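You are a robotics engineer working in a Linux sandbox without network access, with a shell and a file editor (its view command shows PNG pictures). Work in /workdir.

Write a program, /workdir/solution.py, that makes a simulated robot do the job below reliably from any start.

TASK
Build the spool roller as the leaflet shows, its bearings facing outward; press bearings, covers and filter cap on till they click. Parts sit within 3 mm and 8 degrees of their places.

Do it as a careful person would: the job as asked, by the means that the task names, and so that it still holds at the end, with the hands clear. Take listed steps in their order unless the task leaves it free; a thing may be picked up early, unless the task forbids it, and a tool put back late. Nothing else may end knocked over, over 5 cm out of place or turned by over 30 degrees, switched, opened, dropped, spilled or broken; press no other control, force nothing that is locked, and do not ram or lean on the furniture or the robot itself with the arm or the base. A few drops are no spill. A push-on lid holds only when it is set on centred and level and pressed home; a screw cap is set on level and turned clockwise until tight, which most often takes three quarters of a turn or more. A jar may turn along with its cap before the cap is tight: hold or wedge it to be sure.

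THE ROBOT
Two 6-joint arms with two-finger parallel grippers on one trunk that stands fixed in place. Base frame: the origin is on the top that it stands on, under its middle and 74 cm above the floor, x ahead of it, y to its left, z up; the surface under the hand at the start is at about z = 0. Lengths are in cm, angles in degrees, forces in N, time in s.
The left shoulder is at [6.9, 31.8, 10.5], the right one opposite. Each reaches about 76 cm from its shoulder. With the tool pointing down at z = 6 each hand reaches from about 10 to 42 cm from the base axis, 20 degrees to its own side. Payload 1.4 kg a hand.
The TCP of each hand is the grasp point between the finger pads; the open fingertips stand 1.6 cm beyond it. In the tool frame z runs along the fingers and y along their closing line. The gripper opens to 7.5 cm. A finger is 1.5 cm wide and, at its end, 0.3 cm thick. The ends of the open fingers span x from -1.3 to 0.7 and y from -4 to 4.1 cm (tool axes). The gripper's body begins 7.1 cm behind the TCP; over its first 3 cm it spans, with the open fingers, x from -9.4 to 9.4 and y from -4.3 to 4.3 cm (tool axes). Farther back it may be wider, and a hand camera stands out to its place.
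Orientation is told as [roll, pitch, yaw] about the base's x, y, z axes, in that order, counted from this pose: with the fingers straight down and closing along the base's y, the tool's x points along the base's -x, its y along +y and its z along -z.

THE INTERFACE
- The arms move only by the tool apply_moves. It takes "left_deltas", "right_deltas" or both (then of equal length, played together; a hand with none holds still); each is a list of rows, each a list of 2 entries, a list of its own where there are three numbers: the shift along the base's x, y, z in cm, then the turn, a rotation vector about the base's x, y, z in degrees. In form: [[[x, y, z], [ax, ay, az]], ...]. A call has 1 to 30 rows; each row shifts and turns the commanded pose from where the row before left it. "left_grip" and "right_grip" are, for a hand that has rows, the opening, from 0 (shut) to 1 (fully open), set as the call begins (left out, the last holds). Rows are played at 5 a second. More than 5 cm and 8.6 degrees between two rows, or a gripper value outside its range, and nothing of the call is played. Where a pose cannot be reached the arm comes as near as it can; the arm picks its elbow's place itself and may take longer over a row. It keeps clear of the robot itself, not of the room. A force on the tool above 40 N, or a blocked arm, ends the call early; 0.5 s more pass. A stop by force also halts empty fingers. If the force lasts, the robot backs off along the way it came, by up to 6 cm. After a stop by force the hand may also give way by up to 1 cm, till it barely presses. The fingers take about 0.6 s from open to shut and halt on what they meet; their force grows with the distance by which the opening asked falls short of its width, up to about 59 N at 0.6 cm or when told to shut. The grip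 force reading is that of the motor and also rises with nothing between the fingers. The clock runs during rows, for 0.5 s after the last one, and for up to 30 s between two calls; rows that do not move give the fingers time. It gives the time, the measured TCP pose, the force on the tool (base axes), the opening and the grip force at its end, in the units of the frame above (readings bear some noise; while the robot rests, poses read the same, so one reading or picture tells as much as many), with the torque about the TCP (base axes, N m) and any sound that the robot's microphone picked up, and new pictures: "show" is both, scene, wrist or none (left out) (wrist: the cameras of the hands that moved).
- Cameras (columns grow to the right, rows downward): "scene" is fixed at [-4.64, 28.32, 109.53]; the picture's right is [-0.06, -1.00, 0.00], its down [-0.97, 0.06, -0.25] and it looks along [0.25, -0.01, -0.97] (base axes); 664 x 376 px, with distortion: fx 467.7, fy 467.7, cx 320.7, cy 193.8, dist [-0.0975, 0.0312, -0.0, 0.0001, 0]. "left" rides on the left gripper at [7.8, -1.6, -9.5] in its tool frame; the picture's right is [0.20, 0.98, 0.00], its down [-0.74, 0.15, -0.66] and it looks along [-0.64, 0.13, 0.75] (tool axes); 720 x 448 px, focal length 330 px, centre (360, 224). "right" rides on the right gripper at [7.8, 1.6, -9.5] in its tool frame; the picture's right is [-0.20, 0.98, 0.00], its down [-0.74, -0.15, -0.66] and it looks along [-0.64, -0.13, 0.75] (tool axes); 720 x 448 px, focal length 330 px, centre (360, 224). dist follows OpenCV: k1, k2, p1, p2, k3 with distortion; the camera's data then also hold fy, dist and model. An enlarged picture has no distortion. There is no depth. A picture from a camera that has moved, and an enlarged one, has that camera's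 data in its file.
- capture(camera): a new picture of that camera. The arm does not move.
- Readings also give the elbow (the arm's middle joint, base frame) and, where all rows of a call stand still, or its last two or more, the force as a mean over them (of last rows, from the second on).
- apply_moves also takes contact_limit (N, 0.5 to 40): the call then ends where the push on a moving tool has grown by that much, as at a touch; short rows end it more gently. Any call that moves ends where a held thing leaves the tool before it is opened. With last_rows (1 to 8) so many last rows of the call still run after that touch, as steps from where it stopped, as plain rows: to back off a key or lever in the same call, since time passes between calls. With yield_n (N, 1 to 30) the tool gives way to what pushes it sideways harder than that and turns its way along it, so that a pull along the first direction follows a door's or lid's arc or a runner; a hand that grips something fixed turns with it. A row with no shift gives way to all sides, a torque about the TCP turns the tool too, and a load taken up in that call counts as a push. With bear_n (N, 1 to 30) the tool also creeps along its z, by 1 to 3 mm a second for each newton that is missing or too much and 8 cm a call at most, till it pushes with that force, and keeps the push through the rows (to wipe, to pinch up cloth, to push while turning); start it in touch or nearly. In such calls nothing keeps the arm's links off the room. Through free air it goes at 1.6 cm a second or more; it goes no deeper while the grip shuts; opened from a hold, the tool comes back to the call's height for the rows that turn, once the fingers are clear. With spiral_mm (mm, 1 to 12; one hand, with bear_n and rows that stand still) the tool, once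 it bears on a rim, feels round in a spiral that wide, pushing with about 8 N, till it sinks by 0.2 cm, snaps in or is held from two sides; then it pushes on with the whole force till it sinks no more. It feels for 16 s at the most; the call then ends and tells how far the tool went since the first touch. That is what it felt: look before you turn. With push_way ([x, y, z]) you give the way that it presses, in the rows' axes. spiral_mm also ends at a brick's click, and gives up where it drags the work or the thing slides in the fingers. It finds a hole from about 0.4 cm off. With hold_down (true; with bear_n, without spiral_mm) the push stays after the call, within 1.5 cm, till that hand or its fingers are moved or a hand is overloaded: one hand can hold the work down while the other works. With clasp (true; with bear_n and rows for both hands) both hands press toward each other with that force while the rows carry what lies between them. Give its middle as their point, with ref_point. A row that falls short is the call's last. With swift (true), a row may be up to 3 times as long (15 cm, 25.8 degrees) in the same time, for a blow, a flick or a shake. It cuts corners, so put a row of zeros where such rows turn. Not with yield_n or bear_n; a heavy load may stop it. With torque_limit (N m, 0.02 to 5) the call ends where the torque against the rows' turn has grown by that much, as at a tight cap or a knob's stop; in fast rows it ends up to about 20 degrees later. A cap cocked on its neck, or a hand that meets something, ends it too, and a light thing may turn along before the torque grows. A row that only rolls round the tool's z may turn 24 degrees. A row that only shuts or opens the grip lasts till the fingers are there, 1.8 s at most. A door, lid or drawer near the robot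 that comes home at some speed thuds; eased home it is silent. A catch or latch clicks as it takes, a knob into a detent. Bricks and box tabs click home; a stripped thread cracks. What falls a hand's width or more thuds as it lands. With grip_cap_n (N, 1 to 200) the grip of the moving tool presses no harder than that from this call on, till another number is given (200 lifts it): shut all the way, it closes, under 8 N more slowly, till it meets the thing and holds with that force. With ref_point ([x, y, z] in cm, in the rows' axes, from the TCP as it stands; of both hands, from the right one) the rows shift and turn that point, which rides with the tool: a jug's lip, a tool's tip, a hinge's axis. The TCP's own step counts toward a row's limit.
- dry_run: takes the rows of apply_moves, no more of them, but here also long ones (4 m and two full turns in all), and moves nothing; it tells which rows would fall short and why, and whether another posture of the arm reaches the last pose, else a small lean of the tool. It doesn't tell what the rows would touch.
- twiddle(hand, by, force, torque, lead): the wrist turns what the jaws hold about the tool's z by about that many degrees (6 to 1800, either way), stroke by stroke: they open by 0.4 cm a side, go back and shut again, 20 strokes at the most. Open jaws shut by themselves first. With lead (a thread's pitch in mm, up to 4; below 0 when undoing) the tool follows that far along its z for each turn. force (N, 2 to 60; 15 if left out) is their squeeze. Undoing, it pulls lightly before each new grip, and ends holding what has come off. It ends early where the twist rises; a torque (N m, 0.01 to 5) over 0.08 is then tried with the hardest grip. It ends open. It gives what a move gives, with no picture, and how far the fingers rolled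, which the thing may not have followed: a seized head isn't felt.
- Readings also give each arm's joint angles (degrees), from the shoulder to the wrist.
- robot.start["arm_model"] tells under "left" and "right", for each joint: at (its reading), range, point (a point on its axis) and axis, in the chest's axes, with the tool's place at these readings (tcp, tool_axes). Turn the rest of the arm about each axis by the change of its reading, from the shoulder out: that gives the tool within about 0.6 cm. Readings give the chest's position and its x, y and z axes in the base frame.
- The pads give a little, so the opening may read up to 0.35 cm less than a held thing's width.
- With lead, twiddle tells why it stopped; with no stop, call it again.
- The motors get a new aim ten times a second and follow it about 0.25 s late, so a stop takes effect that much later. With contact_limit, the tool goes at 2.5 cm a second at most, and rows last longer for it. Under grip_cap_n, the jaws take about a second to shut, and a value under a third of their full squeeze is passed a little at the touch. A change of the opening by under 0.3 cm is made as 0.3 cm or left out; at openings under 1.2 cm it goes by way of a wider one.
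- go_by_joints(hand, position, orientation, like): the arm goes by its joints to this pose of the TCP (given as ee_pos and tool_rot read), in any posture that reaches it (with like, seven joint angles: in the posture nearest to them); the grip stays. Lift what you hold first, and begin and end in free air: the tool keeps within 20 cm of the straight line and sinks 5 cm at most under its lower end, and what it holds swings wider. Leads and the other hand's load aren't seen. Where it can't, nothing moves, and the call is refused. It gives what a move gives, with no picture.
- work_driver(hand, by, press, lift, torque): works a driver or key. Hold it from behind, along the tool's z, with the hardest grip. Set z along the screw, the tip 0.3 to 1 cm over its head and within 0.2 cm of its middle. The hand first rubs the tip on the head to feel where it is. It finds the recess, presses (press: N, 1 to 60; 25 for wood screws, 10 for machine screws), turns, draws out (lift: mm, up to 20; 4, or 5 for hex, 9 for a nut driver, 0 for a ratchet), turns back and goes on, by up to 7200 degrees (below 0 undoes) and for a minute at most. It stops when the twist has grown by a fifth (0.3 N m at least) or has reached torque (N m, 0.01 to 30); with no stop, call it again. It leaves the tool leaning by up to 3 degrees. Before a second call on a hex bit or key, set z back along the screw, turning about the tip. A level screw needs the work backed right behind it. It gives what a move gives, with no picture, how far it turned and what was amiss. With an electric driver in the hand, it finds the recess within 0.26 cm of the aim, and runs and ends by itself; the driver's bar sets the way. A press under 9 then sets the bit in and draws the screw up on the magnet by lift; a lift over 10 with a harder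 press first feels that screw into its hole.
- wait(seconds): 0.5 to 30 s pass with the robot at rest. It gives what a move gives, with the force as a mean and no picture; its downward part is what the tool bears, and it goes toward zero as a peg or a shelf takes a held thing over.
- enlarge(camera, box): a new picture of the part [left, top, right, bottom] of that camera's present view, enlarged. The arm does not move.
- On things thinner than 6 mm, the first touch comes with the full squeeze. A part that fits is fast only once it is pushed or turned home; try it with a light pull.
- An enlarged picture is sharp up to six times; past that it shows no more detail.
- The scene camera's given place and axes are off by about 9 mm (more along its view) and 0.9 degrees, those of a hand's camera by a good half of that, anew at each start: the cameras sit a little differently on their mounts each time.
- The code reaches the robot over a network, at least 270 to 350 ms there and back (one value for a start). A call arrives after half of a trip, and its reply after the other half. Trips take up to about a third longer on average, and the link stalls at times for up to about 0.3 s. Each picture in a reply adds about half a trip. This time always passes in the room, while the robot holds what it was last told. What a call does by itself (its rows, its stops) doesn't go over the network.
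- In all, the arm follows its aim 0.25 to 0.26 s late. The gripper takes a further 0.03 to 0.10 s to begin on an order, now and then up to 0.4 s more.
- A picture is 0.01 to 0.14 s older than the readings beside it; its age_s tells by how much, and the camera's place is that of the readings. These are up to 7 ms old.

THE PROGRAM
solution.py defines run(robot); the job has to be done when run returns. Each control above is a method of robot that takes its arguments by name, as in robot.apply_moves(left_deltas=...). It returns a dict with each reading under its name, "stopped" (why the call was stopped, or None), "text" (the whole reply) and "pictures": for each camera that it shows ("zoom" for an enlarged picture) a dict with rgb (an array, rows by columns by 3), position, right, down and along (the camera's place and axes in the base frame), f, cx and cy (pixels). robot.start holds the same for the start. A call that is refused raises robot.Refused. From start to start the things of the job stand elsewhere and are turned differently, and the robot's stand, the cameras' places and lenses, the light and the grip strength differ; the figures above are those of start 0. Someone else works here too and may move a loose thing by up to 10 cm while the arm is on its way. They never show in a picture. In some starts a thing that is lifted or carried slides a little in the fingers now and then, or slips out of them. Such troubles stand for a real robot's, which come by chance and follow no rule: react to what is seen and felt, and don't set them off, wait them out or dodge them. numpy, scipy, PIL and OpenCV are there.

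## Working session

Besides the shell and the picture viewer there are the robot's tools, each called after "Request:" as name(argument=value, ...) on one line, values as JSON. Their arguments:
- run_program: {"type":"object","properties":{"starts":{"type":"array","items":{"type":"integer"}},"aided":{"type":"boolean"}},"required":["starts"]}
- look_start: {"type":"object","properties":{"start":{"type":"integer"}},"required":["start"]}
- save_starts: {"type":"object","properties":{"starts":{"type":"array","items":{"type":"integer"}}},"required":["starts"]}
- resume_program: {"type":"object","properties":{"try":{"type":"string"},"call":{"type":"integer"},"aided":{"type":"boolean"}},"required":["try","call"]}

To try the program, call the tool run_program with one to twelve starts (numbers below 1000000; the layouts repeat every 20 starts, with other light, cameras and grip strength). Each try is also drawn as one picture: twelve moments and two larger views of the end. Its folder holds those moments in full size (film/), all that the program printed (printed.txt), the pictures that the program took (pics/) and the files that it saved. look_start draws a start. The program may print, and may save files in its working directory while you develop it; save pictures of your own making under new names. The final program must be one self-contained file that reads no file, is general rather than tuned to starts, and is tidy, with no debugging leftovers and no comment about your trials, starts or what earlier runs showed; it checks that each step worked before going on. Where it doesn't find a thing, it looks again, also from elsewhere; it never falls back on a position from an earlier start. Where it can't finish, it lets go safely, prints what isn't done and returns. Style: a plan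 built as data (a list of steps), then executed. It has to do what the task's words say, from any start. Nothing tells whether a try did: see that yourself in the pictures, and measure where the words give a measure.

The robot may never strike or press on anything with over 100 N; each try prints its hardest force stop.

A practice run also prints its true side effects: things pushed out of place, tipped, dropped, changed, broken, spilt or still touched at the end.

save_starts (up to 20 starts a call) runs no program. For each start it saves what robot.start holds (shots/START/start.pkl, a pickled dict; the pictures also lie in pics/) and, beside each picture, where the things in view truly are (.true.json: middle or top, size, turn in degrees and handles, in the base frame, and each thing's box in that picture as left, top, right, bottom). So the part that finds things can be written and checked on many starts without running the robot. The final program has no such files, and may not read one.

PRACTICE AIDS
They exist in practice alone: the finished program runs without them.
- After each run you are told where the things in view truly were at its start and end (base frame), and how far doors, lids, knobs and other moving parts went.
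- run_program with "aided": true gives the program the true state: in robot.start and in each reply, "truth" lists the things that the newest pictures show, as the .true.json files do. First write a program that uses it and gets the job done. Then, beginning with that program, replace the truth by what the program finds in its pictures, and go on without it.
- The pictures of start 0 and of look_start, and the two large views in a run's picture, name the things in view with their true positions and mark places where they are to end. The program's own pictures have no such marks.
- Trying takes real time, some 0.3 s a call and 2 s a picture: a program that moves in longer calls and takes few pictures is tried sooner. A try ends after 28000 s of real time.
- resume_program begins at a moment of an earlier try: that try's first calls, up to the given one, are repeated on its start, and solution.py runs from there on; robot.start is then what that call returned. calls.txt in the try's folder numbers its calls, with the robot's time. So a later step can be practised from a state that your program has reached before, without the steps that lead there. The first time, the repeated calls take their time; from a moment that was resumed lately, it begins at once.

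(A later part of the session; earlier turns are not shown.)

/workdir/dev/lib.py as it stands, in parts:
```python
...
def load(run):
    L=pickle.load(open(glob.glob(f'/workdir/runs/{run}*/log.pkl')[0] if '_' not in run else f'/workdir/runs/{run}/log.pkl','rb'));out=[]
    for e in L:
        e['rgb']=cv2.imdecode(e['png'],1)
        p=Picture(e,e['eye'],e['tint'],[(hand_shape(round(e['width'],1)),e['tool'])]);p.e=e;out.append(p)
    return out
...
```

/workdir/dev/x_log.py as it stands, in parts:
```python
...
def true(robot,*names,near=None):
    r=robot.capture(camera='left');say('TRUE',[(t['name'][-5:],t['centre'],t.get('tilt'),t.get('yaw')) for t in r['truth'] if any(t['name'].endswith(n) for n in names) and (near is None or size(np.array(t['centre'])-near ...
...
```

```bash
cd /workdir && cat src/45_grasps.py src/50_hand.py src/60_bench.py
```

```text
# ---------------------------------------------------------------- grasps and hand-overs

# `tool` is the hand's pose in the part's frame, `width` what the fingers then span, `gap` their opening on the way.
Grasp = namedtuple("Grasp", "name tool width gap cost")


def grasps_at(name, tip, along, closing, width, gap, cost=0.0, rolls=(0, 180), yaws=(0,)):
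    """Grasps with the finger ends at `tip`: rolled about the hand's own z, and yawed about the part's z."""
    return [Grasp(name, spin(yaw * Z) @ frame(tip, closing, along) @ spin(roll * Z) @ pose(-TIP), width, gap, cost)
            for yaw in yaws for roll in rolls]


def round_grasps(top, bottom, side):
    """Each argument is the height of the finger ends on the part's axis, and the part's width there."""
    grasps = (grasps_at("mount", top[0] * Z, -Z, Y, top[1], top[1] + 1.4, rolls=ALL_ROUND)
              + grasps_at("bottom", bottom[0] * Z, Z, Y, bottom[1], bottom[1] + 1.4, rolls=ALL_ROUND))
    for along in (turn(lean * Y) @ -X for lean in (0, -30, 30)):
        grasps += grasps_at("side", side[0] * Z + 0.5 * along, along, Y, side[1], side[1] + 1.4, yaws=ALL_ROUND)
    return grasps


ALL_ROUND = range(0, 360, 30)
GRASPS = {
    "cheek": (grasps_at("mount", (0, -0.4, 0), -Y, Z, 0.6, 2.4)
              + grasps_at("edges", (0, -0.85, -0.18), -Z, Y, 4.9, 6.1)
              + grasps_at("back", (0, -0.85, 0.18), Z, Y, 4.9, 6.1)
              + [grasp for end in (-1, 1) for grasp in
                 grasps_at("pin", (end * PIN_X, 0, 0.5), -Z, X, 0.72, 2.4, cost=15)
                 + grasps_at("corner", (end * 3.3, -1.1, 0), (-end, 1, 0), Z, 0.6, 2.4)]),
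    "cover": (grasps_at("mount", (0, 0.6, 0), -Y, Z, 0.44, 1.8, yaws=(0, 180))
              + grasps_at("rib", (2.0, 0, 0.4), -Z, Y, 0.85, 2.2, yaws=(0, 180))
              + grasps_at("back", (3.3, 0, 0.15), Z, Y, 2.8, 4.2, yaws=(0, 180))
              + grasps_at("end", (3.6, 0, 0), -X, Z, 0.44, 2.2, yaws=(0, 180))),
    "bearing": (grasps_at("mount", (0.56, 0, 0), -X, Z, 0.7, 1.9, yaws=ALL_ROUND)
                + grasps_at("lying", -0.3 * Z, -Z, Y, 2.2, 3.6, rolls=ALL_ROUND)
                + grasps_at("lying", 0.3 * Z, Z, Y, 2.2, 3.6, rolls=ALL_ROUND)),
    "cup": round_grasps((-0.05, 2.8), (-0.55, 1.8), (0.2, 2.8)),
    "plug": round_grasps((0.5, 2.0), (-0.5, 2.0), (0, 2.0)),
    "cap": round_grasps((-0.3, 3.1), (-0.2, 3.1), (-0.2, 3.1)),
}
BACK_OFF = 4.5       # a hand comes in straight from this far
MEETING_LOW, MEETING_HIGH = np.array([11, -10, 6.5]), np.array([36, 16, 24])


def backed(tool, distance):
    return tool @ pose(-distance * Z)


def hands_fit(giving, taking):
    """The least gap between the hands while one comes in open, and then the other leaves open."""
    return min(gap_between(carried(holder.tool, hand_balls(holder.width)),
                           carried(backed(mover.tool, distance), hand_balls(mover.gap)))
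               for holder, mover in ((giving, taking), (taking, giving)) for distance in (0, 0.6, 1.5, BACK_OFF))


def find_meeting(kind, grasps, boxes, rounds=4):
    """A low pose of the part at which both hands have their grasps (a dict by side), and its cost."""
    def reach_cost(parts):
        cost = parts[:, 2, 3] + 0.25 * size(parts[:, :2, 3] - (16, 2))
        for side, grasp in grasps.items():
            for distance in (0, BACK_OFF):
                room = joint_room(joints_for(side, parts @ backed(grasp.tool, distance)))
                cost += 0.02 * (np.maximum(18 - room, 0) ** 2).sum(1) + 100 * (room.min(1) < 5)
        return cost

    def room_cost(parts):
        balls = np.concatenate([balls_of(kind)] + [carried(backed(grasp.tool, distance), hand_balls(grasp.gap)[-50:])
                                                   for grasp in grasps.values() for distance in (0, BACK_OFF)])
        gaps = gap_to_boxes(carried(parts, balls), boxes).reshape(len(parts), -1).min(1)
        return 4 * np.maximum(3 - gaps, 0) + 100 * (gaps < 1.2)

    def scattered(places, turns):
        parts = np.tile(np.eye(4), (len(places), 1, 1))
        parts[:, :3, 3], parts[:, :3, :3] = places, turns
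        return parts

    parts = scattered(RANDOM.uniform(MEETING_LOW, MEETING_HIGH, (8000, 3)), Rotation.random(8000, RANDOM).as_matrix())
    parts = parts[np.argsort(reach_cost(parts) - parts[:, 2, 3])[:150]]
    for spread in 0.75 ** np.arange(rounds * 2):
        costs = reach_cost(parts) + room_cost(parts)
        order = np.argsort(costs)
        best, cost = parts[order[0]], costs[order[0]]
        seeds = parts[np.repeat(order[:10], 10)]
        turns = Rotation.from_rotvec(RANDOM.normal(0, 0.2 * spread, (100, 3))).as_matrix() @ seeds[:, :3, :3]
        places = np.clip(RANDOM.normal(seeds[:, :3, 3], 3 * spread), MEETING_LOW, MEETING_HIGH)
        parts = np.r_[seeds[::10], scattered(places, turns)]
    return best, cost if cost < 100 else np.inf


@lru_cache(None)
def takers(kind, giving):
    """The grasps, by number, with which the other hand can take over from this one, each with a rough cost."""
    options, grasps = [], GRASPS[kind]
    for number, taking in enumerate(grasps):
        spread = angle(grasps[giving].tool[:3, 2], taking.tool[:3, 2])
        gap = hands_fit(grasps[giving], taking) if spread > 55 else 0
        if gap > 0.05:
            options.append((number, 8 + taking.cost + max(0, spread - 110) / 6 + 40 * max(0, 0.4 - gap)))
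    return options


def plan_route(kind, starts, toll, end_cost, boxes):
    """The best chain of holds (side, grasp number) from one of the `starts` (cost, hold); or None.
    `toll(hold)` is the cost of taking a hold, `end_cost(route)` that of ending with this route."""
    queue, routes, reached = [(cost + toll(hold), [hold]) for cost, hold in starts], [], set()
    heapq.heapify(queue)

    @lru_cache(None)
    def meeting_cost(*holds):
        return find_meeting(kind, {side: GRASPS[kind][number] for side, number in holds}, boxes, 2)[1]

    while queue and len(routes) < 8:
        cost, route = heapq.heappop(queue)
        total = cost + end_cost(route)
        for pair in zip(route, route[1:]):
            total += meeting_cost(*pair) if total < np.inf else 0
        if total < np.inf:
            routes.append((total, route))
        elif len(route) < 3 and route[-1] not in reached:
            reached.add(route[-1])
            side, number = route[-1]
            for taking, more in takers(kind, number):
                heapq.heappush(queue, (cost + more + toll((OTHER[side], taking)), route + [(OTHER[side], taking)]))
    return min(routes)[1] if routes else None


# ---------------------------------------------------------------- one hand

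class Setback(Exception):
    """Something did not go as it should; the step is tried again."""


class Thing:
    def __init__(self, kind, where, sure=1.0):
        self.kind, self.where, self.sure = kind, where, sure

    @property
    def place(self):
        return self.where[:3, 3]

    @property
    def outline(self):
        return apply(self.where, SHAPES[self.kind].corners)


FULL_OPENING = 7.5


def tool_reading(reply, side):
    axes = Rotation.from_euler("xyz", reply[side + "_tool_rot"], degrees=True).as_matrix()
    return pose(reply[side + "_ee_pos"], axes @ turn(180 * Y))


class Hand:
    """An arm with its gripper and camera. `tool` is its pose as read, `aim` as commanded."""

    def __init__(self, bench, side):
        self.bench, self.robot, self.side = bench, bench.robot, side
        self.read(self.robot.start)
        self.aim = self.tool
        self.load, self.held, self.grasp = None, None, None     # a thing, its pose in tool axes, the grasp's number
        self.way_back = []                                      # poses that lead out of a tight place, last first
        shot = self.robot.start["pictures"][side]
        axes = Rotation.from_matrix(np.column_stack([shot["right"], shot["down"], shot["along"]])).as_matrix()
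        self.lens = Picture(shot, inv(self.tool) @ pose(shot["position"], axes), wood_tint(shot["rgb"]))

    @property
    def other(self):
        return self.bench.hands[OTHER[self.side]]

    def read(self, reply):
        self.tool, self.width = tool_reading(reply, self.side), reply[self.side + "_grip_width"]

    def balls(self, opening=None):
        balls = hand_balls(round(self.width if opening is None else opening, 1))
        return np.r_[balls, carried(self.held, balls_of(self.load.kind))] if self.load else balls

    def play(self, aims, opening=None, **options):
        """Commands these poses, one a row. A stop that was not asked for is a setback."""
        if opening is not None:
            options[self.side + "_grip"] = float(np.clip(opening / FULL_OPENING, 0, 1))
        for first in range(0, len(aims), 30):
            some = aims[first:first + 30]
            rows = [step_between(a, b).reshape(2, 3).tolist() for a, b in zip([self.aim] + some, some)]
            reply = self.bench.listen(self.robot.apply_moves(**{self.side + "_deltas": rows}, **options))
            self.read(reply)
            self.other.read(reply)
            trouble = reply["stopped"] or "out of reach" in reply["text"] and f"the {self.side} hand fell short"
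            self.aim = self.tool if trouble else some[-1]
            if self.load and self.width < 0.15:
                self.lose_load()
            if trouble and "contact_limit" not in options:
                raise Setback(trouble)

    def lose_load(self):
        thing, self.load = self.load, None
        thing.where = pose((self.tool @ self.held)[:3, 3] * [1, 1, 0] + Z)
        self.bench.loose.append(thing)
        raise Setback(f"the {thing.kind} slipped out of the {self.side} hand")

    def glide(self, goal, pace=1.5, **options):
        """Goes straight to `goal`, `pace` cm a row."""
        step = step_between(self.aim, goal)
        count = int(max(size(step[:3]) / pace, size(step[3:]) / min(8, 5 * pace))) + 1
        self.play([nudged(self.aim, step * (k + 1) / count) for k in range(count)] + [goal], **options)

    def settle(self, goal, tolerance=0.1, pace=1.0):
        """Goes to `goal` and makes up for what the joints' friction leaves over."""
        for attempt in range(4):
            miss = step_between(self.tool, goal)
            if size(miss[:3]) < tolerance and size(miss[3:]) < 10 * tolerance:
                break
            self.glide(nudged(self.aim, miss) if attempt or size(miss[:3]) < 0.8 else goal, pace)

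    def grip(self, opening, force=200):
        self.play([self.aim] * 2, opening, grip_cap_n=force)

    def room(self, boxes, opening=None, alone=False):
        """A function that gives the least gap round this arm at given joint angles."""
        hand = self.balls(opening)
        other = arm_balls(self.other.side, joints_for(self.other.side, self.other.tool), self.other.balls())

        def gap(joints):
            balls = arm_balls(self.side, joints, hand)
            return min(gap_to_boxes(balls[2:], boxes).min(), np.inf if alone else gap_between(balls, other) - 1,
                       gap_between(balls[-len(hand):], balls[:4]))

        return gap

    def travel(self, goal, opening=None):
        """Goes to `goal` round all that is in the way."""
        start, end = joints_for(self.side, self.aim), joints_for(self.side, goal)
        room = self.room(self.bench.boxes(), max(self.width, opening or 0))
        way = find_way(start, end, room, 2.5) if joint_room(end).min() > 0 else None
        if not way:
            raise Setback(f"the {self.side} hand finds no way")
        aims = [self.aim]
        for a, b in zip([start] + way, way):
            for joints in np.linspace(a, b, int(np.abs(b - a).max() * 2) + 2):
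                aim = links_for(self.side, joints)[-1]
                step = step_between(aims[-1], aim)
                if size(step[:3]) > 3 or size(step[3:]) > 6.5:
                    aims.append(aim)
        self.play(aims[1:] + [goal] * 2, opening)
        self.aim = nudged(self.aim, step_between(self.aim, self.tool) / 2)

    def back_out(self):
        while self.way_back:
            self.glide(self.way_back.pop(), 0.8)

    def park(self):
        """Gets out of the other hand's way."""
        berth = pointing_down((20, 26 * SIDE[self.side] + 7, 14), 0)
        if size(step_between(self.tool, berth)) > 6:
            self.travel(berth)

    def look(self, points=None, margin=0.8):
        """A picture from this hand's camera, enlarged round these points if any are given."""
        if points is None:
            shot = self.bench.listen(self.robot.capture(camera=self.side))["pictures"][self.side]
        else:
            points = apply(inv(self.tool), points)
            pixels, extent = np.clip(self.lens.pixels(points), 0, self.lens.extent), self.lens.extent
            border = 2 * margin * self.lens.focal / size(points - self.lens.eye[:3, 3]).mean()
            half = extent / 2 * np.clip(((np.ptp(pixels, axis=0) + border) / extent).max(), 1 / 6, 1)
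            middle = np.clip((pixels.min(0) + pixels.max(0)) / 2, half, extent - half)
            box = np.r_[middle - half, middle + half].round().tolist()
            shot = self.bench.listen(self.robot.enlarge(camera=self.side, box=box))["pictures"]["zoom"]
        return Picture(shot, self.tool @ self.lens.eye, self.lens.tint, [(hand_shape(round(self.width, 1)), self.tool)])

    def find_camera(self):
        """Finds how the camera sits on its mount, from the open fingers in its view."""
        fingers = hand_shape(round(self.width, 2), False)
        picture = self.look(apply(self.tool, fingers.corners), 0.3)
        picture.blockers = []
        seen, match = fit(picture, [(fingers, pose())], self.tool, (0.5, 0.3))
        if match < 0.5:
            raise Setback(f"the {self.side} camera does not show its fingers")
        self.lens.eye = inv(seen) @ picture.eye


# ---------------------------------------------------------------- what lies on the bench

# Where a hand goes to look round: x, y and yaw, at LOOKOUT_HEIGHT.
LOOKOUTS = {"right": [(18, -18, 10), (19, -2, 5)], "left": [(19, 59, 5), (21, 45, 5), (23, 31, 0), (20, 17, -5)]}
MORE_LOOKOUTS = [("right", 13, -6, 70), ("left", 13, 14, -75), ("left", 14, 50, 60), ("left", 29, 52, 30),
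                 ("left", 32, 36, 0), ("left", 30, 20, -20), ("right", 30, -8, 30), ("right", 29, -24, 0),
                 ("right", 20, -40, -40), ("left", 23, 36, -100), ("left", 23, 26, 95), ("right", 23, -34, 95)]
LOOKOUT_HEIGHT = 14


def pointing_down(place, yaw):
    return pose(place, turn(yaw * Z) @ turn(180 * Y))


class Bench:
    """Both hands, and all that they have seen."""

    def __init__(self, robot):
        self.robot = robot
        self.hands = {side: Hand(self, side) for side in SIDE}
        self.base = None
        self.loose = []        # things that lie about
        self.fitted = {}       # by their steps' names: things on the base, posed in its frame
        self.paper = {}        # by strips of 4 cm in y: each x at which the leaflet's foot was seen
        self.failed = Counter()     # how often each kind of thing was tried in vain with each hold
        self.clicks = 0
        self.surveyed = False

    def listen(self, reply):
        self.clicks += sum(str(reply.get("heard")).count(word) for word in ("snap", "click"))
        return reply

    def assembly(self):
        """The shapes of the base and of all that is on it, posed in its frame."""
        return [(SHAPES["base"], pose())] + [(SHAPES[thing.kind], thing.where) for thing in self.fitted.values()]

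    def boxes(self, without=None):
        """All that the arms must keep off."""
        if not self.surveyed:
            return [BENCH, *CAMERA_STAND, Box(pose((60, 0, 0)), (43, 150, 9), 0)]
        boxes = [BENCH, *CAMERA_STAND]
        for strip, feet in self.paper.items():
            boxes.append(Box(pose((np.median(feet), 4 * strip, 0), turn(20 * Y)) @ pose((10, 0, 10)), (10, 3, 20), 0))
        if self.base is not None:
            boxes += boxes_of("base", self.base)
        for thing in self.fitted.values():
            boxes += boxes_of(thing.kind, self.base @ thing.where)
        return boxes + [box for thing in self.loose if thing is not without
                        for box in boxes_of(thing.kind, thing.where)]

    def note_leaflet(self, picture):
        paper = (picture.paint("paper") > 0.5).astype(np.uint8) * picture.open_view()
        paper = cv2.morphologyEx(paper, cv2.MORPH_OPEN, np.ones((3, 3), np.uint8))
        count, labels, stats, _ = cv2.connectedComponentsWithStats(grown(paper, 2))
        for label in np.flatnonzero(stats[1:, cv2.CC_STAT_AREA] > 2500) + 1:
            rows, columns = np.nonzero(labels == label)
            places = picture.ground(np.c_[columns, rows], 0)
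            nearer = picture.pixels(places - 1.5 * X)[:, None]
            on_bench = np.concatenate([sample(picture.paint("wood") * picture.open_view(), nearer[k:k + 30000])[:, 0]
                                       for k in range(0, len(nearer), 30000)]) > 0.5
            places = places[on_bench & (size(places - picture.eye[:3, 3]) < 55) & (places[:, 0] > 38)]
            strips = np.rint(places[:, 1] / 4).astype(int)
            for strip in np.unique(strips):
                if (strips == strip).sum() > 20:
                    self.paper.setdefault(strip, []).append(np.median(places[strips == strip, 0]))

    def fit_assembly(self, picture, guess, slack):
        """Fits the base, and each cheek with all on its pins apart from it, for the cheeks have play in their slots.
        Gives the base's pose, the assembly in its frame, and how well they match."""
        parts = self.assembly()
        base, match = fit(picture, parts, guess, slack)
        steps = [STEP_NAMED[name] for name in self.fitted]
        roots = [0] + [[s.name for s in steps].index((step.cheek or step).name) + 1
                       if step.cheek or step.kind == "cheek" else 0 for step in steps]
        if match > 0.45 and any(roots):
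            placed = [(shape, base @ at) for shape, at in parts]
            for root in sorted(set(roots), reverse=True):
                old = placed[root][1]
                group = [(shape, inv(old) @ at) for (shape, at), r in zip(placed, roots) if r == root]
                new = fit(picture.behind(p for p, r in zip(placed, roots) if r != root), group, old, (0.2, 2.5))[0]
                placed = [(shape, new @ inv(old) @ at if r == root else at) for (shape, at), r in zip(placed, roots)]
            parts = [(shape, inv(placed[0][1]) @ at) for shape, at in placed]
            base, match = fit(picture, parts, placed[0][1], (0.01, 0.1))
        corners = picture.pixels(apply(base, oblong(4, 8, 1)))
        in_view = ((corners > 0) & (corners < picture.extent)).all(1).sum() >= 2
        return base, parts, match * (in_view and angle(base[:3, 2], Z) < 12 and abs(base[2, 3]) < 4)

    def find_base(self, picture, slack=(1.2, 4)):
        """Finds the base where it was, or else anywhere in the picture. Tells whether it did."""
        results = [tried(self.base, slack) if self.base is not None else (None, 0)]
        if results[0][1] < 0.78:
            for patch, place in patches(picture, "base"):
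                guess = identify(picture, "base", patch, place, 1)[0]
                middle, yaw = guess[:3, 3] * [1, 1, 0], heading(guess[:3, 0])
                results += [tried(pose(middle, turn((yaw + flip) * Z)), (1.2, 4)) for flip in (0, 180)]
        where, match = max(results, key=lambda result: result[1])
        if match > 0.7:
            self.base = where
        return match > 0.7

    def scan(self, hand):
        """Takes a whole picture, brings what is known up to date with it, and gives the loose things in it."""
        picture = hand.look()
        if not self.surveyed:
            self.note_leaflet(picture)
        self.find_base(picture)
        picture = picture.behind([(SHAPES[thing.kind], self.base @ thing.where) for thing in self.fitted.values()])
        seen = []
        for kind in {step.kind: 0 for step in PLAN if step.name not in self.fitted}:
            for patch, place in patches(picture, kind):
                foot = np.median(self.paper.get(round(place[1] / 4), [55]))
                if 3 < place[0] < foot and size(place - picture.eye[:3, 3]) < 45:
                    where, sure = identify(picture, kind, patch, place, 1)
                    if sure > 0.3:
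                        seen.append(Thing(kind, where, sure))
        fresh = []
        for thing in sorted(seen, key=lambda thing: -thing.sure):
            if all(size(thing.place[:2] - other.place[:2]) > 1.8 for other in fresh):
                fresh.append(thing)
        self.loose = fresh + [old for old in self.loose if all(
            new.kind != old.kind or size(new.place[:2] - old.place[:2]) > (3.5 if new.kind == "bearing" else 6)
            for new in fresh)]
        return fresh

    def look_from(self, side, x, y, yaw):
        hand = self.hands[side]
        hand.other.park()
        hand.travel(pointing_down((x, y, LOOKOUT_HEIGHT), yaw), 1.5)
        self.scan(hand)

    def survey(self):
        for side, lookouts in LOOKOUTS.items():
            hand = self.hands[side]
            for number, (x, y, yaw) in enumerate(lookouts):
                hand.travel(pointing_down((x, y, LOOKOUT_HEIGHT), yaw), 1.5 if number else FULL_OPENING)
                if number == 0:
                    hand.find_camera()
                    hand.grip(1.5)
                self.scan(hand)
            hand.park()
        for lookout in MORE_LOOKOUTS:
            if self.base is None:
                self.look_from(*lookout)
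        if self.base is None:
            raise Setback("the base is nowhere to be seen")
        self.surveyed = True
```

```bash
cd /workdir && cat src/70_fetch.py src/80_mount.py; cat dev/x_log.py dev/x_t6.py dev/build.sh dev/tl.sh
```

```text
# ---------------------------------------------------------------- fetching a part

SURE = 0.3
SPINS = [spin(yaw * Z) for yaw in range(0, 360, 2)]
FLIPS = SPINS + [turned @ spin(180 * X) for turned in SPINS]
# The turns that leave a part as it is.
ALIKE = {"cheek": SPINS[:1], "cover": SPINS[::90], "bearing": FLIPS, "plug": FLIPS, "cup": SPINS, "cap": SPINS}


def nearest_alike(kind, where, wanted):
    """Of the poses at which the part looks as it does at `where`, the one turned most like `wanted`."""
    options = where @ np.array(ALIKE[kind])
    return options[(options[:, :3, :3] * wanted[:3, :3]).sum((1, 2)).argmax()]


def sight(hand, thing, slack):
    """Finds anew where a thing is."""
    where, sure = follow(hand.look(thing.outline, 0.5 + 2 * slack[0]), thing.kind, thing.where, slack)
    if sure < SURE:
        raise Setback(f"the {thing.kind} is not where it was")
    thing.where = nearest_alike(thing.kind, where, thing.where)


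def sight_held(hand):
    """Finds how the load sits in the fingers."""
    thing = hand.load
    thing.where = hand.tool @ hand.held
    picture = hand.look(thing.outline, 0.8)
    results = [locate(picture, thing.kind, thing.where, (0.2, 4))]
    for swing in (0, -15, 15, -35, 35):
        if max(sure for _, sure in results) < 0.5:
            guess = hand.tool @ pose(Z) @ spin(swing * Y) @ pose(-Z) @ hand.held
            results.append(locate(picture, thing.kind, guess, (0.4, 8)))
    where, sure = max(results, key=lambda result: result[1])
    if sure < 0.2:
        raise Setback(f"the {thing.kind} does not show in the {hand.side} hand")
    thing.where = nearest_alike(thing.kind, where, thing.where)
    hand.held = inv(hand.tool) @ thing.where


def sight_offered(hand, thing, slack):
    """Finds anew where the thing is that the other hand holds out."""
    giver = hand.other
    giver_at, opening = inv(giver.held), round(giver.width, 1)
    picture = hand.look(thing.outline, 1 + 2.5 * slack[0])
    both = [(SHAPES[thing.kind], pose()), (hand_shape(opening, False), giver_at)]
    results = []
    for spread in (0, 0, 1, 1, 1.5, 1.5, 1.5, 1.5):
        if len(results) < 2 or max(match for _, match in results) < 0.7:
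            results.append(fit(picture, both, pose(RANDOM.normal(0, spread * slack[0], 3)) @ thing.where, slack))
    where, match = max(results, key=lambda result: result[1])
    if match < 0.5:
        raise Setback(f"the {hand.side} camera does not show the {thing.kind} in the other hand")
    thing.where = fit(picture.behind([(hand_shape(opening), where @ giver_at)]), both[:1], where, (0.08, 1.5))[0]


def take(hand, thing, number, sighting):
    """Brings the open fingers round the thing, steering by the camera, and shuts them."""
    grasp = GRASPS[thing.kind][number]
    hand.bench.failed[thing.kind, hand.side, number] += 1
    hand.travel(backed(thing.where @ grasp.tool, BACK_OFF), grasp.gap)
    sighting(hand, thing, (1.2, 5))
    for distance, tolerance in ((2.2, 0.4), (0, 0.15)):
        hand.way_back = [backed(thing.where @ grasp.tool, BACK_OFF)]
        for _ in range(3):
            hand.settle(backed(thing.where @ grasp.tool, distance), 0.7 * tolerance)
            sighting(hand, thing, (tolerance, 3))
            miss = step_between(hand.tool, backed(thing.where @ grasp.tool, distance))
            if size(miss[:3]) < tolerance and size(miss[3:]) < 5:
                break
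        if size(miss[:3]) > 2.5 * tolerance:
            raise Setback(f"the {hand.side} hand does not get to the {thing.kind}")
    hand.grip(0, FITS[thing.kind].squeeze)
    if not max(0.15, grasp.width - 0.5) < hand.width < grasp.width + 0.25:
        hand.grip(grasp.gap)
        raise Setback(f"the fingers did not close on the {thing.kind} as they should")
    hand.load, hand.held, hand.grasp, hand.way_back = thing, inv(grasp.tool), number, []
    hand.bench.failed[thing.kind, hand.side, number] -= 1


def let_go(hand, opening):
    hand.load, hand.way_back = None, [backed(hand.aim, BACK_OFF)]
    hand.grip(opening)
    hand.back_out()


def pick_up(hand, thing, number):
    take(hand, thing, number, sight)
    hand.bench.loose.remove(thing)
    hand.glide(pose(BACK_OFF * Z) @ hand.aim, 1)
    sight_held(hand)


def hand_over(giver, number):
    taker, thing = giver.other, giver.load
    giving, taking = GRASPS[thing.kind][giver.grasp], GRASPS[thing.kind][number]
    grasps = {giver.side: giving._replace(tool=inv(giver.held)), taker.side: taking}
    meeting, cost = find_meeting(thing.kind, grasps, giver.bench.boxes())
    if cost == np.inf:
        raise Setback("there is no room to change hands")
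    taker.park()
    giver.travel(meeting @ inv(giver.held))
    sight_held(giver)
    take(taker, thing, number, sight_offered)
    let_go(giver, giving.gap)
    giver.park()
    sight_held(taker)


def set_down(hand):
    """Lays the load on a free patch of the bench."""
    thing, bench = hand.load, hand.bench
    hand.other.park()
    spots = np.array([(x, y, 1, 0) for x in (13, 15, 17) for y in range(-6, 15, 2)], float)
    spot = spots[np.minimum(gap_to_boxes(spots, bench.boxes()[1:]), 9).argmax(), :2]
    tool = pointing_down((*spot, 0), -80 * SIDE[hand.side])
    tool[2, 3] = 3 - carried(tool, hand.balls())[:, 2].min()
    hand.travel(tool)
    hand.glide(pose(-5 * Z) @ hand.aim, 0.2, contact_limit=5)
    thing.where = hand.tool @ hand.held
    bench.loose.append(thing)
    let_go(hand, hand.width + 1.2)


def vantage(hand, place):
    """The cost and the pose of the hand's best view of this place, just ahead of its fingers."""
    room, options = hand.room(hand.bench.boxes(), alone=True), [(np.inf, None)]
    outward = turn(heading(place - shoulder(hand.side)) * Z)
    for lean in (0, 12, 25, 40, -15, -30):
        for roll in (0, -45, 45, -90, 90):
            tool = backed(pose(place, outward @ turn(-lean * Y)) @ pointing_down((0, 0, 0), roll), 9)
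            joints = joints_for(hand.side, tool)
            if joint_room(joints).min() > 3 and room(joints) > 1:
                options.append((abs(lean) / 5 + abs(roll) / 45 + 3 * max(0, 3.5 - room(joints))
                                + 1.5 * RANDOM.random() + 2 * (hand.side == "left"), tool))
    return min(options, key=lambda option: option[0])


def examine(bench, thing):
    """Has a close look where the thing is believed to be. Gives what it finds of that kind, with its exact pose."""
    for _ in range(3):
        place = thing.place * [1, 1, 0] + 2 * Z
        cost, tool, hand = min(((*vantage(h, place), h) for h in bench.hands.values()), key=lambda view: view[0])
        if tool is not None:
            hand.other.park()
            hand.travel(tool, 1.5)
        bench.loose.remove(thing)
        fresh = [new for new in bench.scan(hand) if new.kind == thing.kind] if tool is not None else []
        if not fresh:
            return None
        thing = min(fresh, key=lambda new: size(new.place - place))
        if size(thing.place - place) < 5:
            break
    picture = hand.look(thing.outline, 1.2)
    results = [identify(picture, thing.kind, patch, place, 2) for patch, place in patches(picture, thing.kind)
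               if size(place - thing.place) < 3.5] + [locate(picture, thing.kind, thing.where, (0.4, 8))]
    thing.where, thing.sure = max(results, key=lambda result: result[1])
    if thing.sure > 0.4:
        return thing
    bench.loose.remove(thing)
    return None


def find(bench, kind):
    """A loose thing of this kind. If none is where it was seen, the hands look round for it."""
    lookouts = [(side, *lookout) for side in LOOKOUTS for lookout in LOOKOUTS[side]] + MORE_LOOKOUTS
    for lookout in [None] + lookouts:
        if lookout:
            bench.look_from(*lookout)
        for _ in range(4):
            known = [thing for thing in bench.loose if thing.kind == kind]
            thing = known and examine(bench, max(known, key=lambda thing: thing.sure))
            if thing:
                return thing
    raise Setback(f"no {kind} is to be seen")


def reach_cost(side, tool):
    """What it costs to come down to this pose of the tool and to leave it again."""
    lean = angle(tool[:3, 2], -Z)
    room = joint_room(joints_for(side, np.array([tool, backed(tool, BACK_OFF), pose(BACK_OFF * Z) @ tool]))).min()
    return lean / 3 + max(0, 15 - room) if lean < 45 and room > 3 else np.inf


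def picks_for(bench, thing):
    """The holds with which the thing can be picked up, each with its cost."""
    picks, boxes = [], bench.boxes(thing)[1:]
    for side in SIDE:
        for number, grasp in enumerate(GRASPS[thing.kind]):
            tool = thing.where @ grasp.tool
            if reach_cost(side, tool) < np.inf:
                balls = arm_balls(side, joints_for(side, tool), hand_balls(grasp.gap))
                gap = gap_to_boxes(balls, boxes).min()
                if gap > -0.2 and (balls[:, 2] - balls[:, 3]).min() > thing.outline[:, 2].min() - 0.3:
                    cost = grasp.cost + reach_cost(side, tool) + 3 * max(0, 3 - gap) + 40 * max(0, 0.5 - gap)
                    picks.append((cost, (side, number)))
    return picks


def mounting(bench, step, grasp):
    """The cost and the pose of the left hand's best way to hold a part at its seat with this grasp."""
    turns = ALIKE[step.kind][::len(ALIKE[step.kind]) // 90 and 15 or 1]
    tools = [bench.base @ step.seat @ turned @ grasp.tool for turned in turns]
    options = [(reach_cost("left", tool) + abs(joints_for("left", tool)[5]) / 20, tool) for tool in tools
               if angle(tool[:3, 2], -bench.base[:3, 2]) < 5]
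    return min(options, key=lambda option: np.nan_to_num(option[0], nan=np.inf), default=(np.inf, None))


def sits_well(hand):
    """Whether the load is still held as its grasp has it, so that the fingers won't be in the way."""
    slip = step_between(inv(GRASPS[hand.load.kind][hand.grasp].tool), hand.held)
    deeper = {"bearing": 0.3, "cup": 0.4, "plug": 0.6}.get(hand.load.kind, 0.9)
    return slip[2] > -deeper and abs(slip[0]) < 1.5 and size(slip[3:]) < 25


def fetch(bench, step):
    """Gets a part into the left hand, held so that it can be put in."""
    grasps, route = GRASPS[step.kind], []

    @lru_cache(None)
    def mounting_cost(side, number):
        return mounting(bench, step, grasps[number])[0] if side == "left" else np.inf

    def toll(hold):
        return sum(count * (8 + 4 * (number == hold[1])) for (kind, side, number), count in bench.failed.items()
                   if kind == step.kind and side == hold[0] and grasps[number].name == grasps[hold[1]].name)

    for _ in range(4):
        holder = next((hand for hand in bench.hands.values() if hand.load), None)
        if holder:
            if not route:
                sight_held(holder)
            if mounting_cost(holder.side, holder.grasp) < np.inf and sits_well(holder):
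                return
            thing, starts = holder.load, [(0, (holder.side, holder.grasp))]
        else:
            thing = find(bench, step.kind)
            starts = picks_for(bench, thing)
        route = plan_route(step.kind, starts, toll,
                           lambda holds: mounting_cost(*holds[-1]) if len(holds) > bool(holder) else np.inf,
                           bench.boxes(thing))
        if not starts:
            thing.sure = 0
            raise Setback(f"the {step.kind} cannot be got at")
        holds = route or [min(starts)[1]]
        if not holder:
            pick_up(bench.hands[holds[0][0]], thing, holds[0][1])
        for side, number in holds[1:]:
            hand_over(bench.hands[OTHER[side]], number)
        if not route:
            set_down(bench.hands[holds[0][0]])
    raise Setback(f"the {step.kind} does not come to sit well in the fingers")


# ---------------------------------------------------------------- putting a part in its place

class Fitter:
    """Does one step of the plan, with the left hand."""

    def __init__(self, bench, step):
        self.bench, self.step, self.hand, self.fit = bench, step, bench.hands["left"], FITS[step.kind]

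    @property
    def seat(self):
        """The part's place. A cheek has play in its slot, and its pins move with it."""
        seat, cheek = self.step.seat, self.step.cheek
        place = apply(self.bench.fitted[cheek.name].where @ inv(cheek.seat), seat[:3, 3]) if cheek else seat[:3, 3]
        return self.bench.base @ pose(place, seat[:3, :3])

    @property
    def outward(self):
        return self.seat[:3, 1 if self.step.kind == "cheek" else 2]

    def tool_for(self, distance):
        """The pose of the hand that has the load this far out from its seat."""
        seat = nearest_alike(self.step.kind, self.seat, self.upright @ self.hand.held)
        return pose(distance * self.outward) @ seat @ inv(self.hand.held)

    def distance(self):
        return ((self.hand.tool @ self.hand.held)[:3, 3] - self.seat[:3, 3]) @ self.outward

    def sight(self, slack=(0.3, 2)):
        """Finds the base anew, and the cheek that takes the part."""
        bench, hand, cheek = self.bench, self.hand, self.step.cheek
        picture = hand.look().behind([(SHAPES[self.step.kind], hand.tool @ hand.held)] if hand.load else [])
        if not bench.find_base(picture, slack):
            raise Setback("the base is not where it was")
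        if cheek:
            names = [step.name for step in PLAN if step is cheek or step.cheek is cheek]
            group = [bench.fitted[name] for name in names if name in bench.fitted]
            parts = [(SHAPES[thing.kind], inv(group[0].where) @ thing.where) for thing in group]
            rest = [(shape, bench.base @ at) for shape, at in bench.assembly() if all(at is not t.where for t in group)]
            where = fit(picture.behind(rest), parts, bench.base @ cheek.seat, (0.15, 3))[0]
            for thing, (_, at) in zip(group, parts):
                thing.where = inv(bench.base) @ where @ at
        return picture

    def line_up(self):
        """Brings the load to just short of where it first touches."""
        hand, distance = self.hand, self.fit.touch + 0.4
        hand.other.park()
        for _ in range(3):
            cost, self.upright = mounting(self.bench, self.step, GRASPS[self.step.kind][hand.grasp])
            hand.travel(pose(3.5 * Z) @ self.tool_for(distance + 0.7))
            self.sight((1.2, 4))
            if size((hand.tool - self.tool_for(distance + 0.7))[:2, 3]) < 3:
                break
        sight_held(hand)
        if not sits_well(hand):
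            raise Setback(f"the {self.step.kind} has slid in the fingers")
        hand.way_back = [pose(3.5 * Z) @ self.tool_for(distance + 0.7), self.tool_for(distance + 0.7)]
        hand.glide(pose(2 * Z) @ self.tool_for(distance + 0.7))
        hand.glide(self.tool_for(distance + 0.7), 0.7)
        self.sight()
        for _ in range(4):
            hand.settle(self.tool_for(distance), 0.08)
            self.sight()
            if size(np.cross((hand.tool - self.tool_for(distance))[:3, 3], self.outward)) < 0.12:
                break

    def feel_in(self):
        """Pushes the load lightly toward its seat, and circles wider and wider till it goes in."""
        hand, outward = self.hand, self.outward
        hand.glide(pose((self.fit.aim - self.distance()) * outward) @ hand.aim, 0.2)
        centre, across = hand.aim, self.seat[:3, 0]
        for radius in (0, 0.25, 0.4, 0.55, 0.7):
            if radius:
                hand.play([nudged(centre, np.r_[radius * turn(a * outward) @ across,
                                                4 * radius * np.sin(np.radians(2 * a)) * outward])
                           for a in range(0, 390, 30)] + [centre] * 2)
            if self.distance() < self.fit.near + 0.1:
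                self.sight()
                if self.distance() < self.fit.near:
                    return
        raise Setback(f"the {self.step.name} does not go in")

    def release(self):
        hand, step = self.hand, self.step
        where = pose(max(self.distance(), 0) * self.outward) @ self.seat if step.cheek else self.seat
        hand.glide(pose(((hand.tool - hand.aim)[:3, 3] @ self.outward) * self.outward) @ hand.aim)
        self.bench.fitted[step.name] = Thing(step.kind, inv(self.bench.base) @ where)
        let_go(hand, hand.width + (0.5 if step.cheek else 1.2))

    def astride(self, height, outward):
        """The pose of the hand over the part's seat, its finger ends this high and this far out from the cheek."""
        tip = apply(self.seat, (0, height, outward - (inv(self.step.cheek.seat) @ self.step.seat)[2, 3]))
        return frame(tip, self.outward * (self.outward @ self.upright[:3, 1]), -self.seat[:3, 1]) @ pose(-TIP)

    def pinch_bearing(self):
        """Squeezes bearing and cheek together, with the end of the outer finger resting on the pin."""
        hand = self.hand
        hand.settle(self.astride(2.4, 0.75), 0.3)
        hand.way_back = [self.astride(5, 0.75)]
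        hand.grip(3.5)
        self.sight()
        hand.settle(self.astride(0.75, 0.7), 0.12)
        hand.glide(pose(-0.2 * self.outward) @ hand.aim, opening=1.65)
        hand.glide(backed(hand.aim, -0.8), 0.2)
        hand.grip(0)
        hand.grip(2.8)
        hand.back_out()

    def put_in(self):
        fetch(self.bench, self.step)
        self.line_up()
        self.feel_in()
        self.release()



# ======== DEV LOGGING
import pickle,time,traceback
np.set_printoptions(precision=2,suppress=True,linewidth=200)
LOG=[];OUT=open('log.txt','w')
def say(*a): print(*a,file=OUT);OUT.flush()
_look=Hand.look
def look(self,*a,**k):
    p=_look(self,*a,**k);p.n=len(LOG)
    LOG.append(dict(png=cv2.imencode('.png',p.rgb.astype(np.uint8))[1],f=p.focal,cx=p.centre[0]+.5,cy=p.centre[1]+.5,eye=p.eye,tint=p.tint,side=self.side,tool=self.tool,width=self.width,other=self.other.tool,owidth=self.other.width,fits=[]))
    say('  pic',p.n,self.side,'f %.0f'%p.focal);return p
Hand.look=look
_fit=fit
NAME={id(v):k for k,v in SHAPES.items()}
def fit(p,parts,guess,slack):
    r=_fit(p,parts,guess,slack);names=[NAME.get(id(s),'hand') for s,_ in parts]
    if hasattr(p,'n') and not QUIET:
        LOG[p.n]['fits'].append(([(n,at) for n,(_,at) in zip(names,parts)],guess,r[0],r[1],slack))
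        LOG[p.n].setdefault('final',[]).extend((n,r[0]@at) for n,(_,at) in zip(names,parts) if n!='hand')
        say('   fit','+'.join(n[:3] for n in names),'match %.2f'%r[1],'at',r[0][:3,3],'moved',step_between(guess,r[0]))
    return r
_play=Hand.play
def play(self,aims,*a,**k):
    try:
        _play(self,aims,*a,**k);r=self.robot.last
    except Setback as e:
        say('  SETBACK in play',e,EXTRA(self.robot.last));raise
    say(' #%d t%.0f'%(self.robot.n,r['clock']),self.side[0],len(aims),a,k,self.tool[:3,3],'err',step_between(self.aim,self.tool)[:3],'F',np.array(r[self.side+'_contact_force']),'w',self.width,r[self.side+'_grasp_force'],EXTRA(r));return r
Hand.play=play
def EXTRA(r): return ' | '.join(x for x in r['text'].split('\n') if not x.startswith(('left_','right_','chest','clock','truth','left joints allow','right joints allow')))[:500]
class Spy:
    def __init__(s,r): s.r=r;s.n=0;s.start=r.start;s.Refused=r.Refused;s.last=r.start
    def __getattr__(s,k):
        f=getattr(s.r,k)
        def g(**a):
            s.n+=1;s.last=f(**a);return s.last
        return g
def logged(f):
    def run(robot):
        try: f(Spy(robot))
        except Exception: traceback.print_exc(file=OUT);print(traceback.format_exc()[-600:])
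        finally: pickle.dump(LOG,open('log.pkl','wb'));pickle.dump(CHECK,open('check.pkl','wb'));OUT.flush()
    return run
def _final(name):
    f=globals()[name]
    def g(picture,kind,*a,**k):
        QUIET.append(1)
        try: r=f(picture,kind,*a,**k)
        finally: QUIET.pop()
        if not QUIET:
            if r[1]>.15 or name!='identify': LOG[picture.n].setdefault('final',[]).append((kind,r[0]))
            if r[1]>.15 or name!='identify': say('   '+name,kind,'sure %.2f'%r[1],'at',r[0][:3,3],'tilt %.0f'%angle(r[0][:3,2],Z),*(['moved',step_between(a[0],r[0])] if name!='identify' else []))
        return r
    globals()[name]=g
QUIET=[]
for _n in ('identify','follow','locate'): _final(_n)
import io,base64,zlib
CHECK={}
class _P(pickle.Pickler):
    def persistent_id(s,o):
        if isinstance(o,Spy): return 'robot'
        if isinstance(o,type) and globals().get(o.__name__) is o and o.__name__ in('Bench','Hand','Thing','Picture','Grasp','Step','Box'): return o.__name__
        if isinstance(o,np.ndarray) and o.size>100000: return 'none'
def checkpoint(bench,tag=''):
    f=io.BytesIO();_P(f).dump(bench);CHECK[bench.robot.n]=base64.b64encode(zlib.compress(f.getvalue())).decode();say('===== CHECKPOINT',bench.robot.n,tag)
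def restore(robot,n,text):
    class U(pickle.Unpickler):
        def persistent_load(s,k): return robot if k=='robot' else None if k=='none' else globals()[k]
    robot.n=n;return U(io.BytesIO(zlib.decompress(base64.b64decode(text)))).load()
RESUME=None
def true(robot,*names,near=None):
    r=robot.capture(camera='left');say('TRUE',[(t['name'][-5:],t['centre'],t.get('tilt'),t.get('yaw')) for t in r['truth'] if any(t['name'].endswith(n) for n in names) and (near is None or size(np.array(t['centre'])-near)<9)])
def _wrap(owner,name,before=None,after=None):
    f=owner[name] if isinstance(owner,dict) else getattr(owner,name)
    def g(*a,**k):
        if before: before(*a)
        r=f(*a,**k)
        if after: after(r,*a)
        return r
    owner.__setitem__(name,g) if isinstance(owner,dict) else setattr(owner,name,g)
G=globals()
_wrap(G,'plan_route',lambda *a:CPU.append(time.process_time()),lambda r,kind,*a:say('ROUTE',kind,r and [(s[0],n,GRASPS[kind][n].name) for s,n in r],'cpu %.0f'%(time.process_time()-CPU.pop())))
CPU=[]
_wrap(G,'take',lambda h,t,n,s:say('TAKE',h.side,t.kind,GRASPS[t.kind][n].name,t.place))
_wrap(G,'sight_held',None,lambda r,h:say('HELD',h.side,'slip',step_between(inv(GRASPS[h.load.kind][h.grasp].tool),h.held)))
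_wrap(G,'set_down',lambda h:say('SETDOWN',h.side))
_wrap(Fitter,'sight',None,lambda r,f,*a:f.hand.load and say('OFF',(inv(f.seat)@f.hand.tool@f.hand.held)[:3,3],step_between(f.tool_for(0),f.hand.tool)[3:]))
_wrap(Fitter,'line_up',lambda f:checkpoint(f.bench,'in hand '+f.step.name))
_wrap(Fitter,'feel_in',lambda f:say('FEEL'),lambda r,f:checkpoint(f.bench,'is in '+f.step.name))
_init=Setback.__init__
def _si(s,*a): _init(s,*a);say('SETBACK',*a)
Setback.__init__=_si
@logged
def run(robot):
    b=Bench(robot);b.survey();L=b.hands['left']
    T=lambda:true(robot,'bearing','cheek','cover','base',near=L.tool[:3,3])
    for st in PLAN[:5]:
        checkpoint(b,'begin '+st.name)
        f=Fitter(b,st);f.put_in();T()
        if st.kind=='bearing':
            n=b.clicks
            for k in range(3):
                if b.clicks==n: f.pinch_bearing()
            b.fitted[st.name].where=inv(b.base)@f.seat;T()
    f.sight();T()
#!/bin/bash
# usage: build.sh [extra dev files...]
cd /workdir; cat src/*.py "$@" > solution.py; python -c "import ast;ast.parse(open('solution.py').read())"; wc -l solution.py
#!/bin/bash
# tl.sh RUN [from-pattern]
f=$(ls -d /workdir/runs/$1*/ | tail -1)log.txt
sed -n "/${2:-.}/,\$p" $f | sed "s/  */ /g; s/ () {}//; s/{'grip_cap_n': \([0-9]*\)}/cap\1/; s/\[ /[/g; s/ \]/]/g; s/\b0\././g" | cut -c1-${3:-200}
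```

```bash
cd /workdir && cat dev/t_asm.py dev/lib.py dev/show.py dev/ck.py; python -c "
import json,glob
f=sorted(glob.glob('shots/16/pics/*scene*.true.json'))[0]
d=json.load(open(f))
d=d if isinstance(d,list) else d.get('things',d)
for t in d[:20]: print(json.dumps(t)[:260])
"; grep -h TRUE runs/017_start0/log.txt | tail -2
```

```text
exec(open('/workdir/dev/lib.py').read())
for run in sys.argv[1:]:
  for n,p in enumerate(load(run)):
    F=[f for f in p.e['fits'] if f[0][0][0]=='base']
    if not F or len(F[0][0])<2 or max(f[3] for f in F)<.55: continue
    f=F[0];b=Bench.__new__(Bench);b.fitted={st.name:Thing(k,st.seat if k=='cheek' else at) for st,(k,at) in zip(PLAN,f[0][1:])}
    t=time.time();base,parts,m=b.fit_assembly(p,f[1],f[4])
    print(run[-2:],n,p.e['side'][0],'%.2f %.2f'%(f[3],m),*[step_between(np.eye(4),inv(st.seat)@at) for st,(_,at) in zip(PLAN[:2],parts[1:])],'%.1f'%(time.time()-t))
import glob,pickle,json,time,sys
for _f in sorted(glob.glob('/workdir/src/[1-8]*.py')): exec(compile(open(_f).read(),_f,'exec'))
from PIL import Image
np.set_printoptions(precision=2,suppress=True,linewidth=170)
MNT={'left':pose((7.8,-1.61,-9.49),turn((-34.31,-27.95,74.71))),'right':pose((7.79,1.61,-9.5),turn((-29.46,-36.23,96.83)))}
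def rd(r,h): return pose(r[h+'_ee_pos'],Rotation.from_euler('xyz',r[h+'_tool_rot'],degrees=True).as_matrix()@np.diag([-1.,1,-1]))
def shot(path):
    j=json.load(open(path+'.json'));j['rgb']=np.array(Image.open(path+'.png').convert('RGB'));return j
def eye_of(j): return pose(j['position'],Rotation.from_matrix(np.column_stack([j['right'],j['down'],j['along']])).as_matrix())
def overlay(pic,items,text='',gamma=.8):
    im=(255*(pic.rgb/255)**gamma).astype(np.uint8)
    for it in items:
        sh=SHAPES[it[0]] if isinstance(it[0],str) else it[0]
        _,px,_,o=pic.marks(sh,it[1],it[2] if len(it)>2 else ())
        for p,k in zip(px,o): cv2.circle(im,tuple((p*16).round().astype(int)),8,(0,0,255) if k else (255,0,255),-1,cv2.LINE_AA,4)
    im=np.ascontiguousarray(im[::-1,::-1]);cv2.putText(im,text,(4,22),0,.7,(0,0,0),4);cv2.putText(im,text,(4,22),0,.7,(255,255,0),2);return im
def sheet(ims,out='/tmp/a.png',cols=2,scale=1):
    ims=[cv2.resize(i,(int(720*scale),int(448*scale)),interpolation=cv2.INTER_AREA) for i in ims]
    while len(ims)%cols: ims.append(ims[0]*0)
    Image.fromarray(np.vstack([np.hstack(ims[i:i+cols]) for i in range(0,len(ims),cols)])).save(out)
def load(run):
    L=pickle.load(open(glob.glob(f'/workdir/runs/{run}*/log.pkl')[0] if '_' not in run else f'/workdir/runs/{run}/log.pkl','rb'));out=[]
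    for e in L:
        e['rgb']=cv2.imdecode(e['png'],1)
        p=Picture(e,e['eye'],e['tint'],[(hand_shape(round(e['width'],1)),e['tool'])]);p.e=e;out.append(p)
    return out
def truth(s):
    T={}
    for f in glob.glob(f'/workdir/shots/{s%20}/pics/*.true.json'):
        for t in json.load(open(f))['things']: T[(t['name'],tuple(np.round(t['centre'])))]=t
    return list(T.values())
exec(open('/workdir/dev/lib.py').read())
P=load(sys.argv[1]);cols=int(sys.argv[2]);sc=float(sys.argv[3]);ims=[];ns=[]
for a in sys.argv[4:]:
    ns+=range(*map(int,a.split(':'))) if ':' in a else [int(a)]
for n in ns:
    if n>=len(P): break
    p=P[n];best={}
    for k,w in p.e.get('final',[]):
        best={key:v for key,v in best.items() if v[0]!=k or size(v[1][:3,3]-w[:3,3])>1.5};best[len(best),id(w)]=(k,w)
    its=list(best.values())
    ims.append(overlay(p,[(k,w,[(SHAPES[k2],inv(w)@w2) for k2,w2 in its if w2 is not w]) for k,w in its],'%d %s'%(n%len(P),p.e['side'][0])))
sheet(ims,cols=cols,scale=sc)
import sys,glob,pickle
f=glob.glob(f'/workdir/runs/{sys.argv[1]}*/check.pkl')[0];C=pickle.load(open(f,'rb'));n=int(sys.argv[2])
open('/workdir/dev/x_ck.py','w').write(f'RESUME=({n},{C[n]!r})\n')
{"name": "roller cheek", "centre": [26.6, 47.3, 2.6], "size": [12.4, 4.9, 2.0], "yaw": -94.0, "tilt": 0, "foot_top_z": [1.6, 3.7], "box": [186, 141, 229, 168]}
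{"name": "roller cheek", "centre": [37.7, 48.4, 2.6], "size": [12.4, 4.9, 2.0], "yaw": 84.0, "tilt": 0, "foot_top_z": [1.6, 3.7], "box": [198, 111, 239, 138]}
{"name": "filter cup", "centre": [18.2, 42.1, 1.4], "size": [2.8, 2.8, 2.7], "yaw": -97.0, "tilt": 90, "foot_top_z": [0.0, 2.8], "box": [202, 185, 214, 198]}
{"name": "felt plug", "centre": [31.9, 53.3, 2.1], "size": [2.0, 2.0, 2.5], "yaw": -102.0, "tilt": 0, "foot_top_z": [0.8, 3.3], "box": [190, 128, 200, 138]}
{"name": "skate bearing", "centre": [24.3, 9.0, 2.0], "size": [2.2, 2.2, 0.7], "yaw": -90.0, "tilt": 0, "foot_top_z": [1.6, 2.3], "box": [330, 211, 339, 220]}
{"name": "skate bearing", "centre": [24.3, 3.3, 2.0], "size": [2.2, 2.2, 0.7], "yaw": -90.0, "tilt": 0, "foot_top_z": [1.6, 2.3], "box": [350, 219, 359, 228]}
{"name": "bearing cover", "centre": [35.4, -8.7, 1.5], "size": [12.0, 2.8, 1.3], "yaw": -113.0, "tilt": 0, "foot_top_z": [0.8, 2.1], "box": [392, 184, 433, 222]}
{"name": "skate bearing", "centre": [24.3, -2.4, 2.0], "size": [2.2, 2.2, 0.7], "yaw": -90.0, "tilt": 0, "foot_top_z": [1.6, 2.3], "box": [371, 227, 380, 237]}
{"name": "skate bearing", "centre": [24.3, -8.1, 2.0], "size": [2.2, 2.2, 0.7], "yaw": -90.0, "tilt": 0, "foot_top_z": [1.6, 2.3], "box": [393, 236, 402, 244]}
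{"name": "bearing cover", "centre": [39.8, 8.5, 1.5], "size": [12.0, 2.8, 1.3], "yaw": -71.0, "tilt": 0, "foot_top_z": [0.8, 2.1], "box": [334, 160, 379, 172]}
{"name": "filter cap", "centre": [16.7, 57.0, 1.2], "size": [3.1, 3.1, 2.4], "yaw": 156.0, "tilt": 180, "foot_top_z": [0.0, 2.4]}
{"name": "blue shorts", "centre": [43.9, -27.2, 3.2], "corners": [[34.5, -21.5, 1.5], [31.9, -37.1, 1.0], [56.4, -36.1, 1.7], [59.1, -20.4, 4.3]], "top_z": 9.5, "own_corners": [[39.9, -32.0, 0.1], [50.9, -30.1, 0.1], [52.6, -32.3, 2.6], [39.6, -36.3, 0.5]], "l
{"name": "cheek board", "centre": [31.7, 50.9, 0.8], "size": [25.0, 20.0, 1.6], "yaw": -94.0, "tilt": 0, "foot_top_z": [0.0, 1.6], "box": [147, 94, 260, 189]}
{"name": "yellow t-shirt", "centre": [42.9, 77.6, 3.5], "corners": [[34.3, 72.5, 5.9], [42.7, 67.9, 3.1], [55.2, 79.4, 0.5], [45.9, 89.1, 0.3]], "top_z": 10.3, "own_corners": [[36.9, 75.2, 0.1], [42.0, 79.9, 0.1], [53.5, 76.5, 0.1], [45.4, 73.7, 0.1]], "lies_o
{"name": "bearing board", "centre": [30.8, 0.5, 1.0], "size": [25.0, 20.0, 2.0], "yaw": -90.0, "tilt": 0, "foot_top_z": [0.0, 2.0], "box": [314, 157, 430, 260]}
{"name": "roller base", "centre": [28.8, 26.0, 2.3], "size": [20.0, 10.0, 4.6], "yaw": -90.0, "tilt": 0, "foot_top_z": [0.0, 4.6], "box": [240, 150, 322, 209]}
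TRUE [('cheek', [25.7, 28.8, 3.5], 90, -90.0), ('cheek', [31.9, 28.8, 3.5], 90, 90.0), (' base', [28.8, 26.0, 2.3], 0, -90.0)]
TRUE [('cheek', [25.6, 28.8, 3.4], 93, -90.0), ('aring', [25.1, 24.3, 4.1], 93, 88.0)]
```

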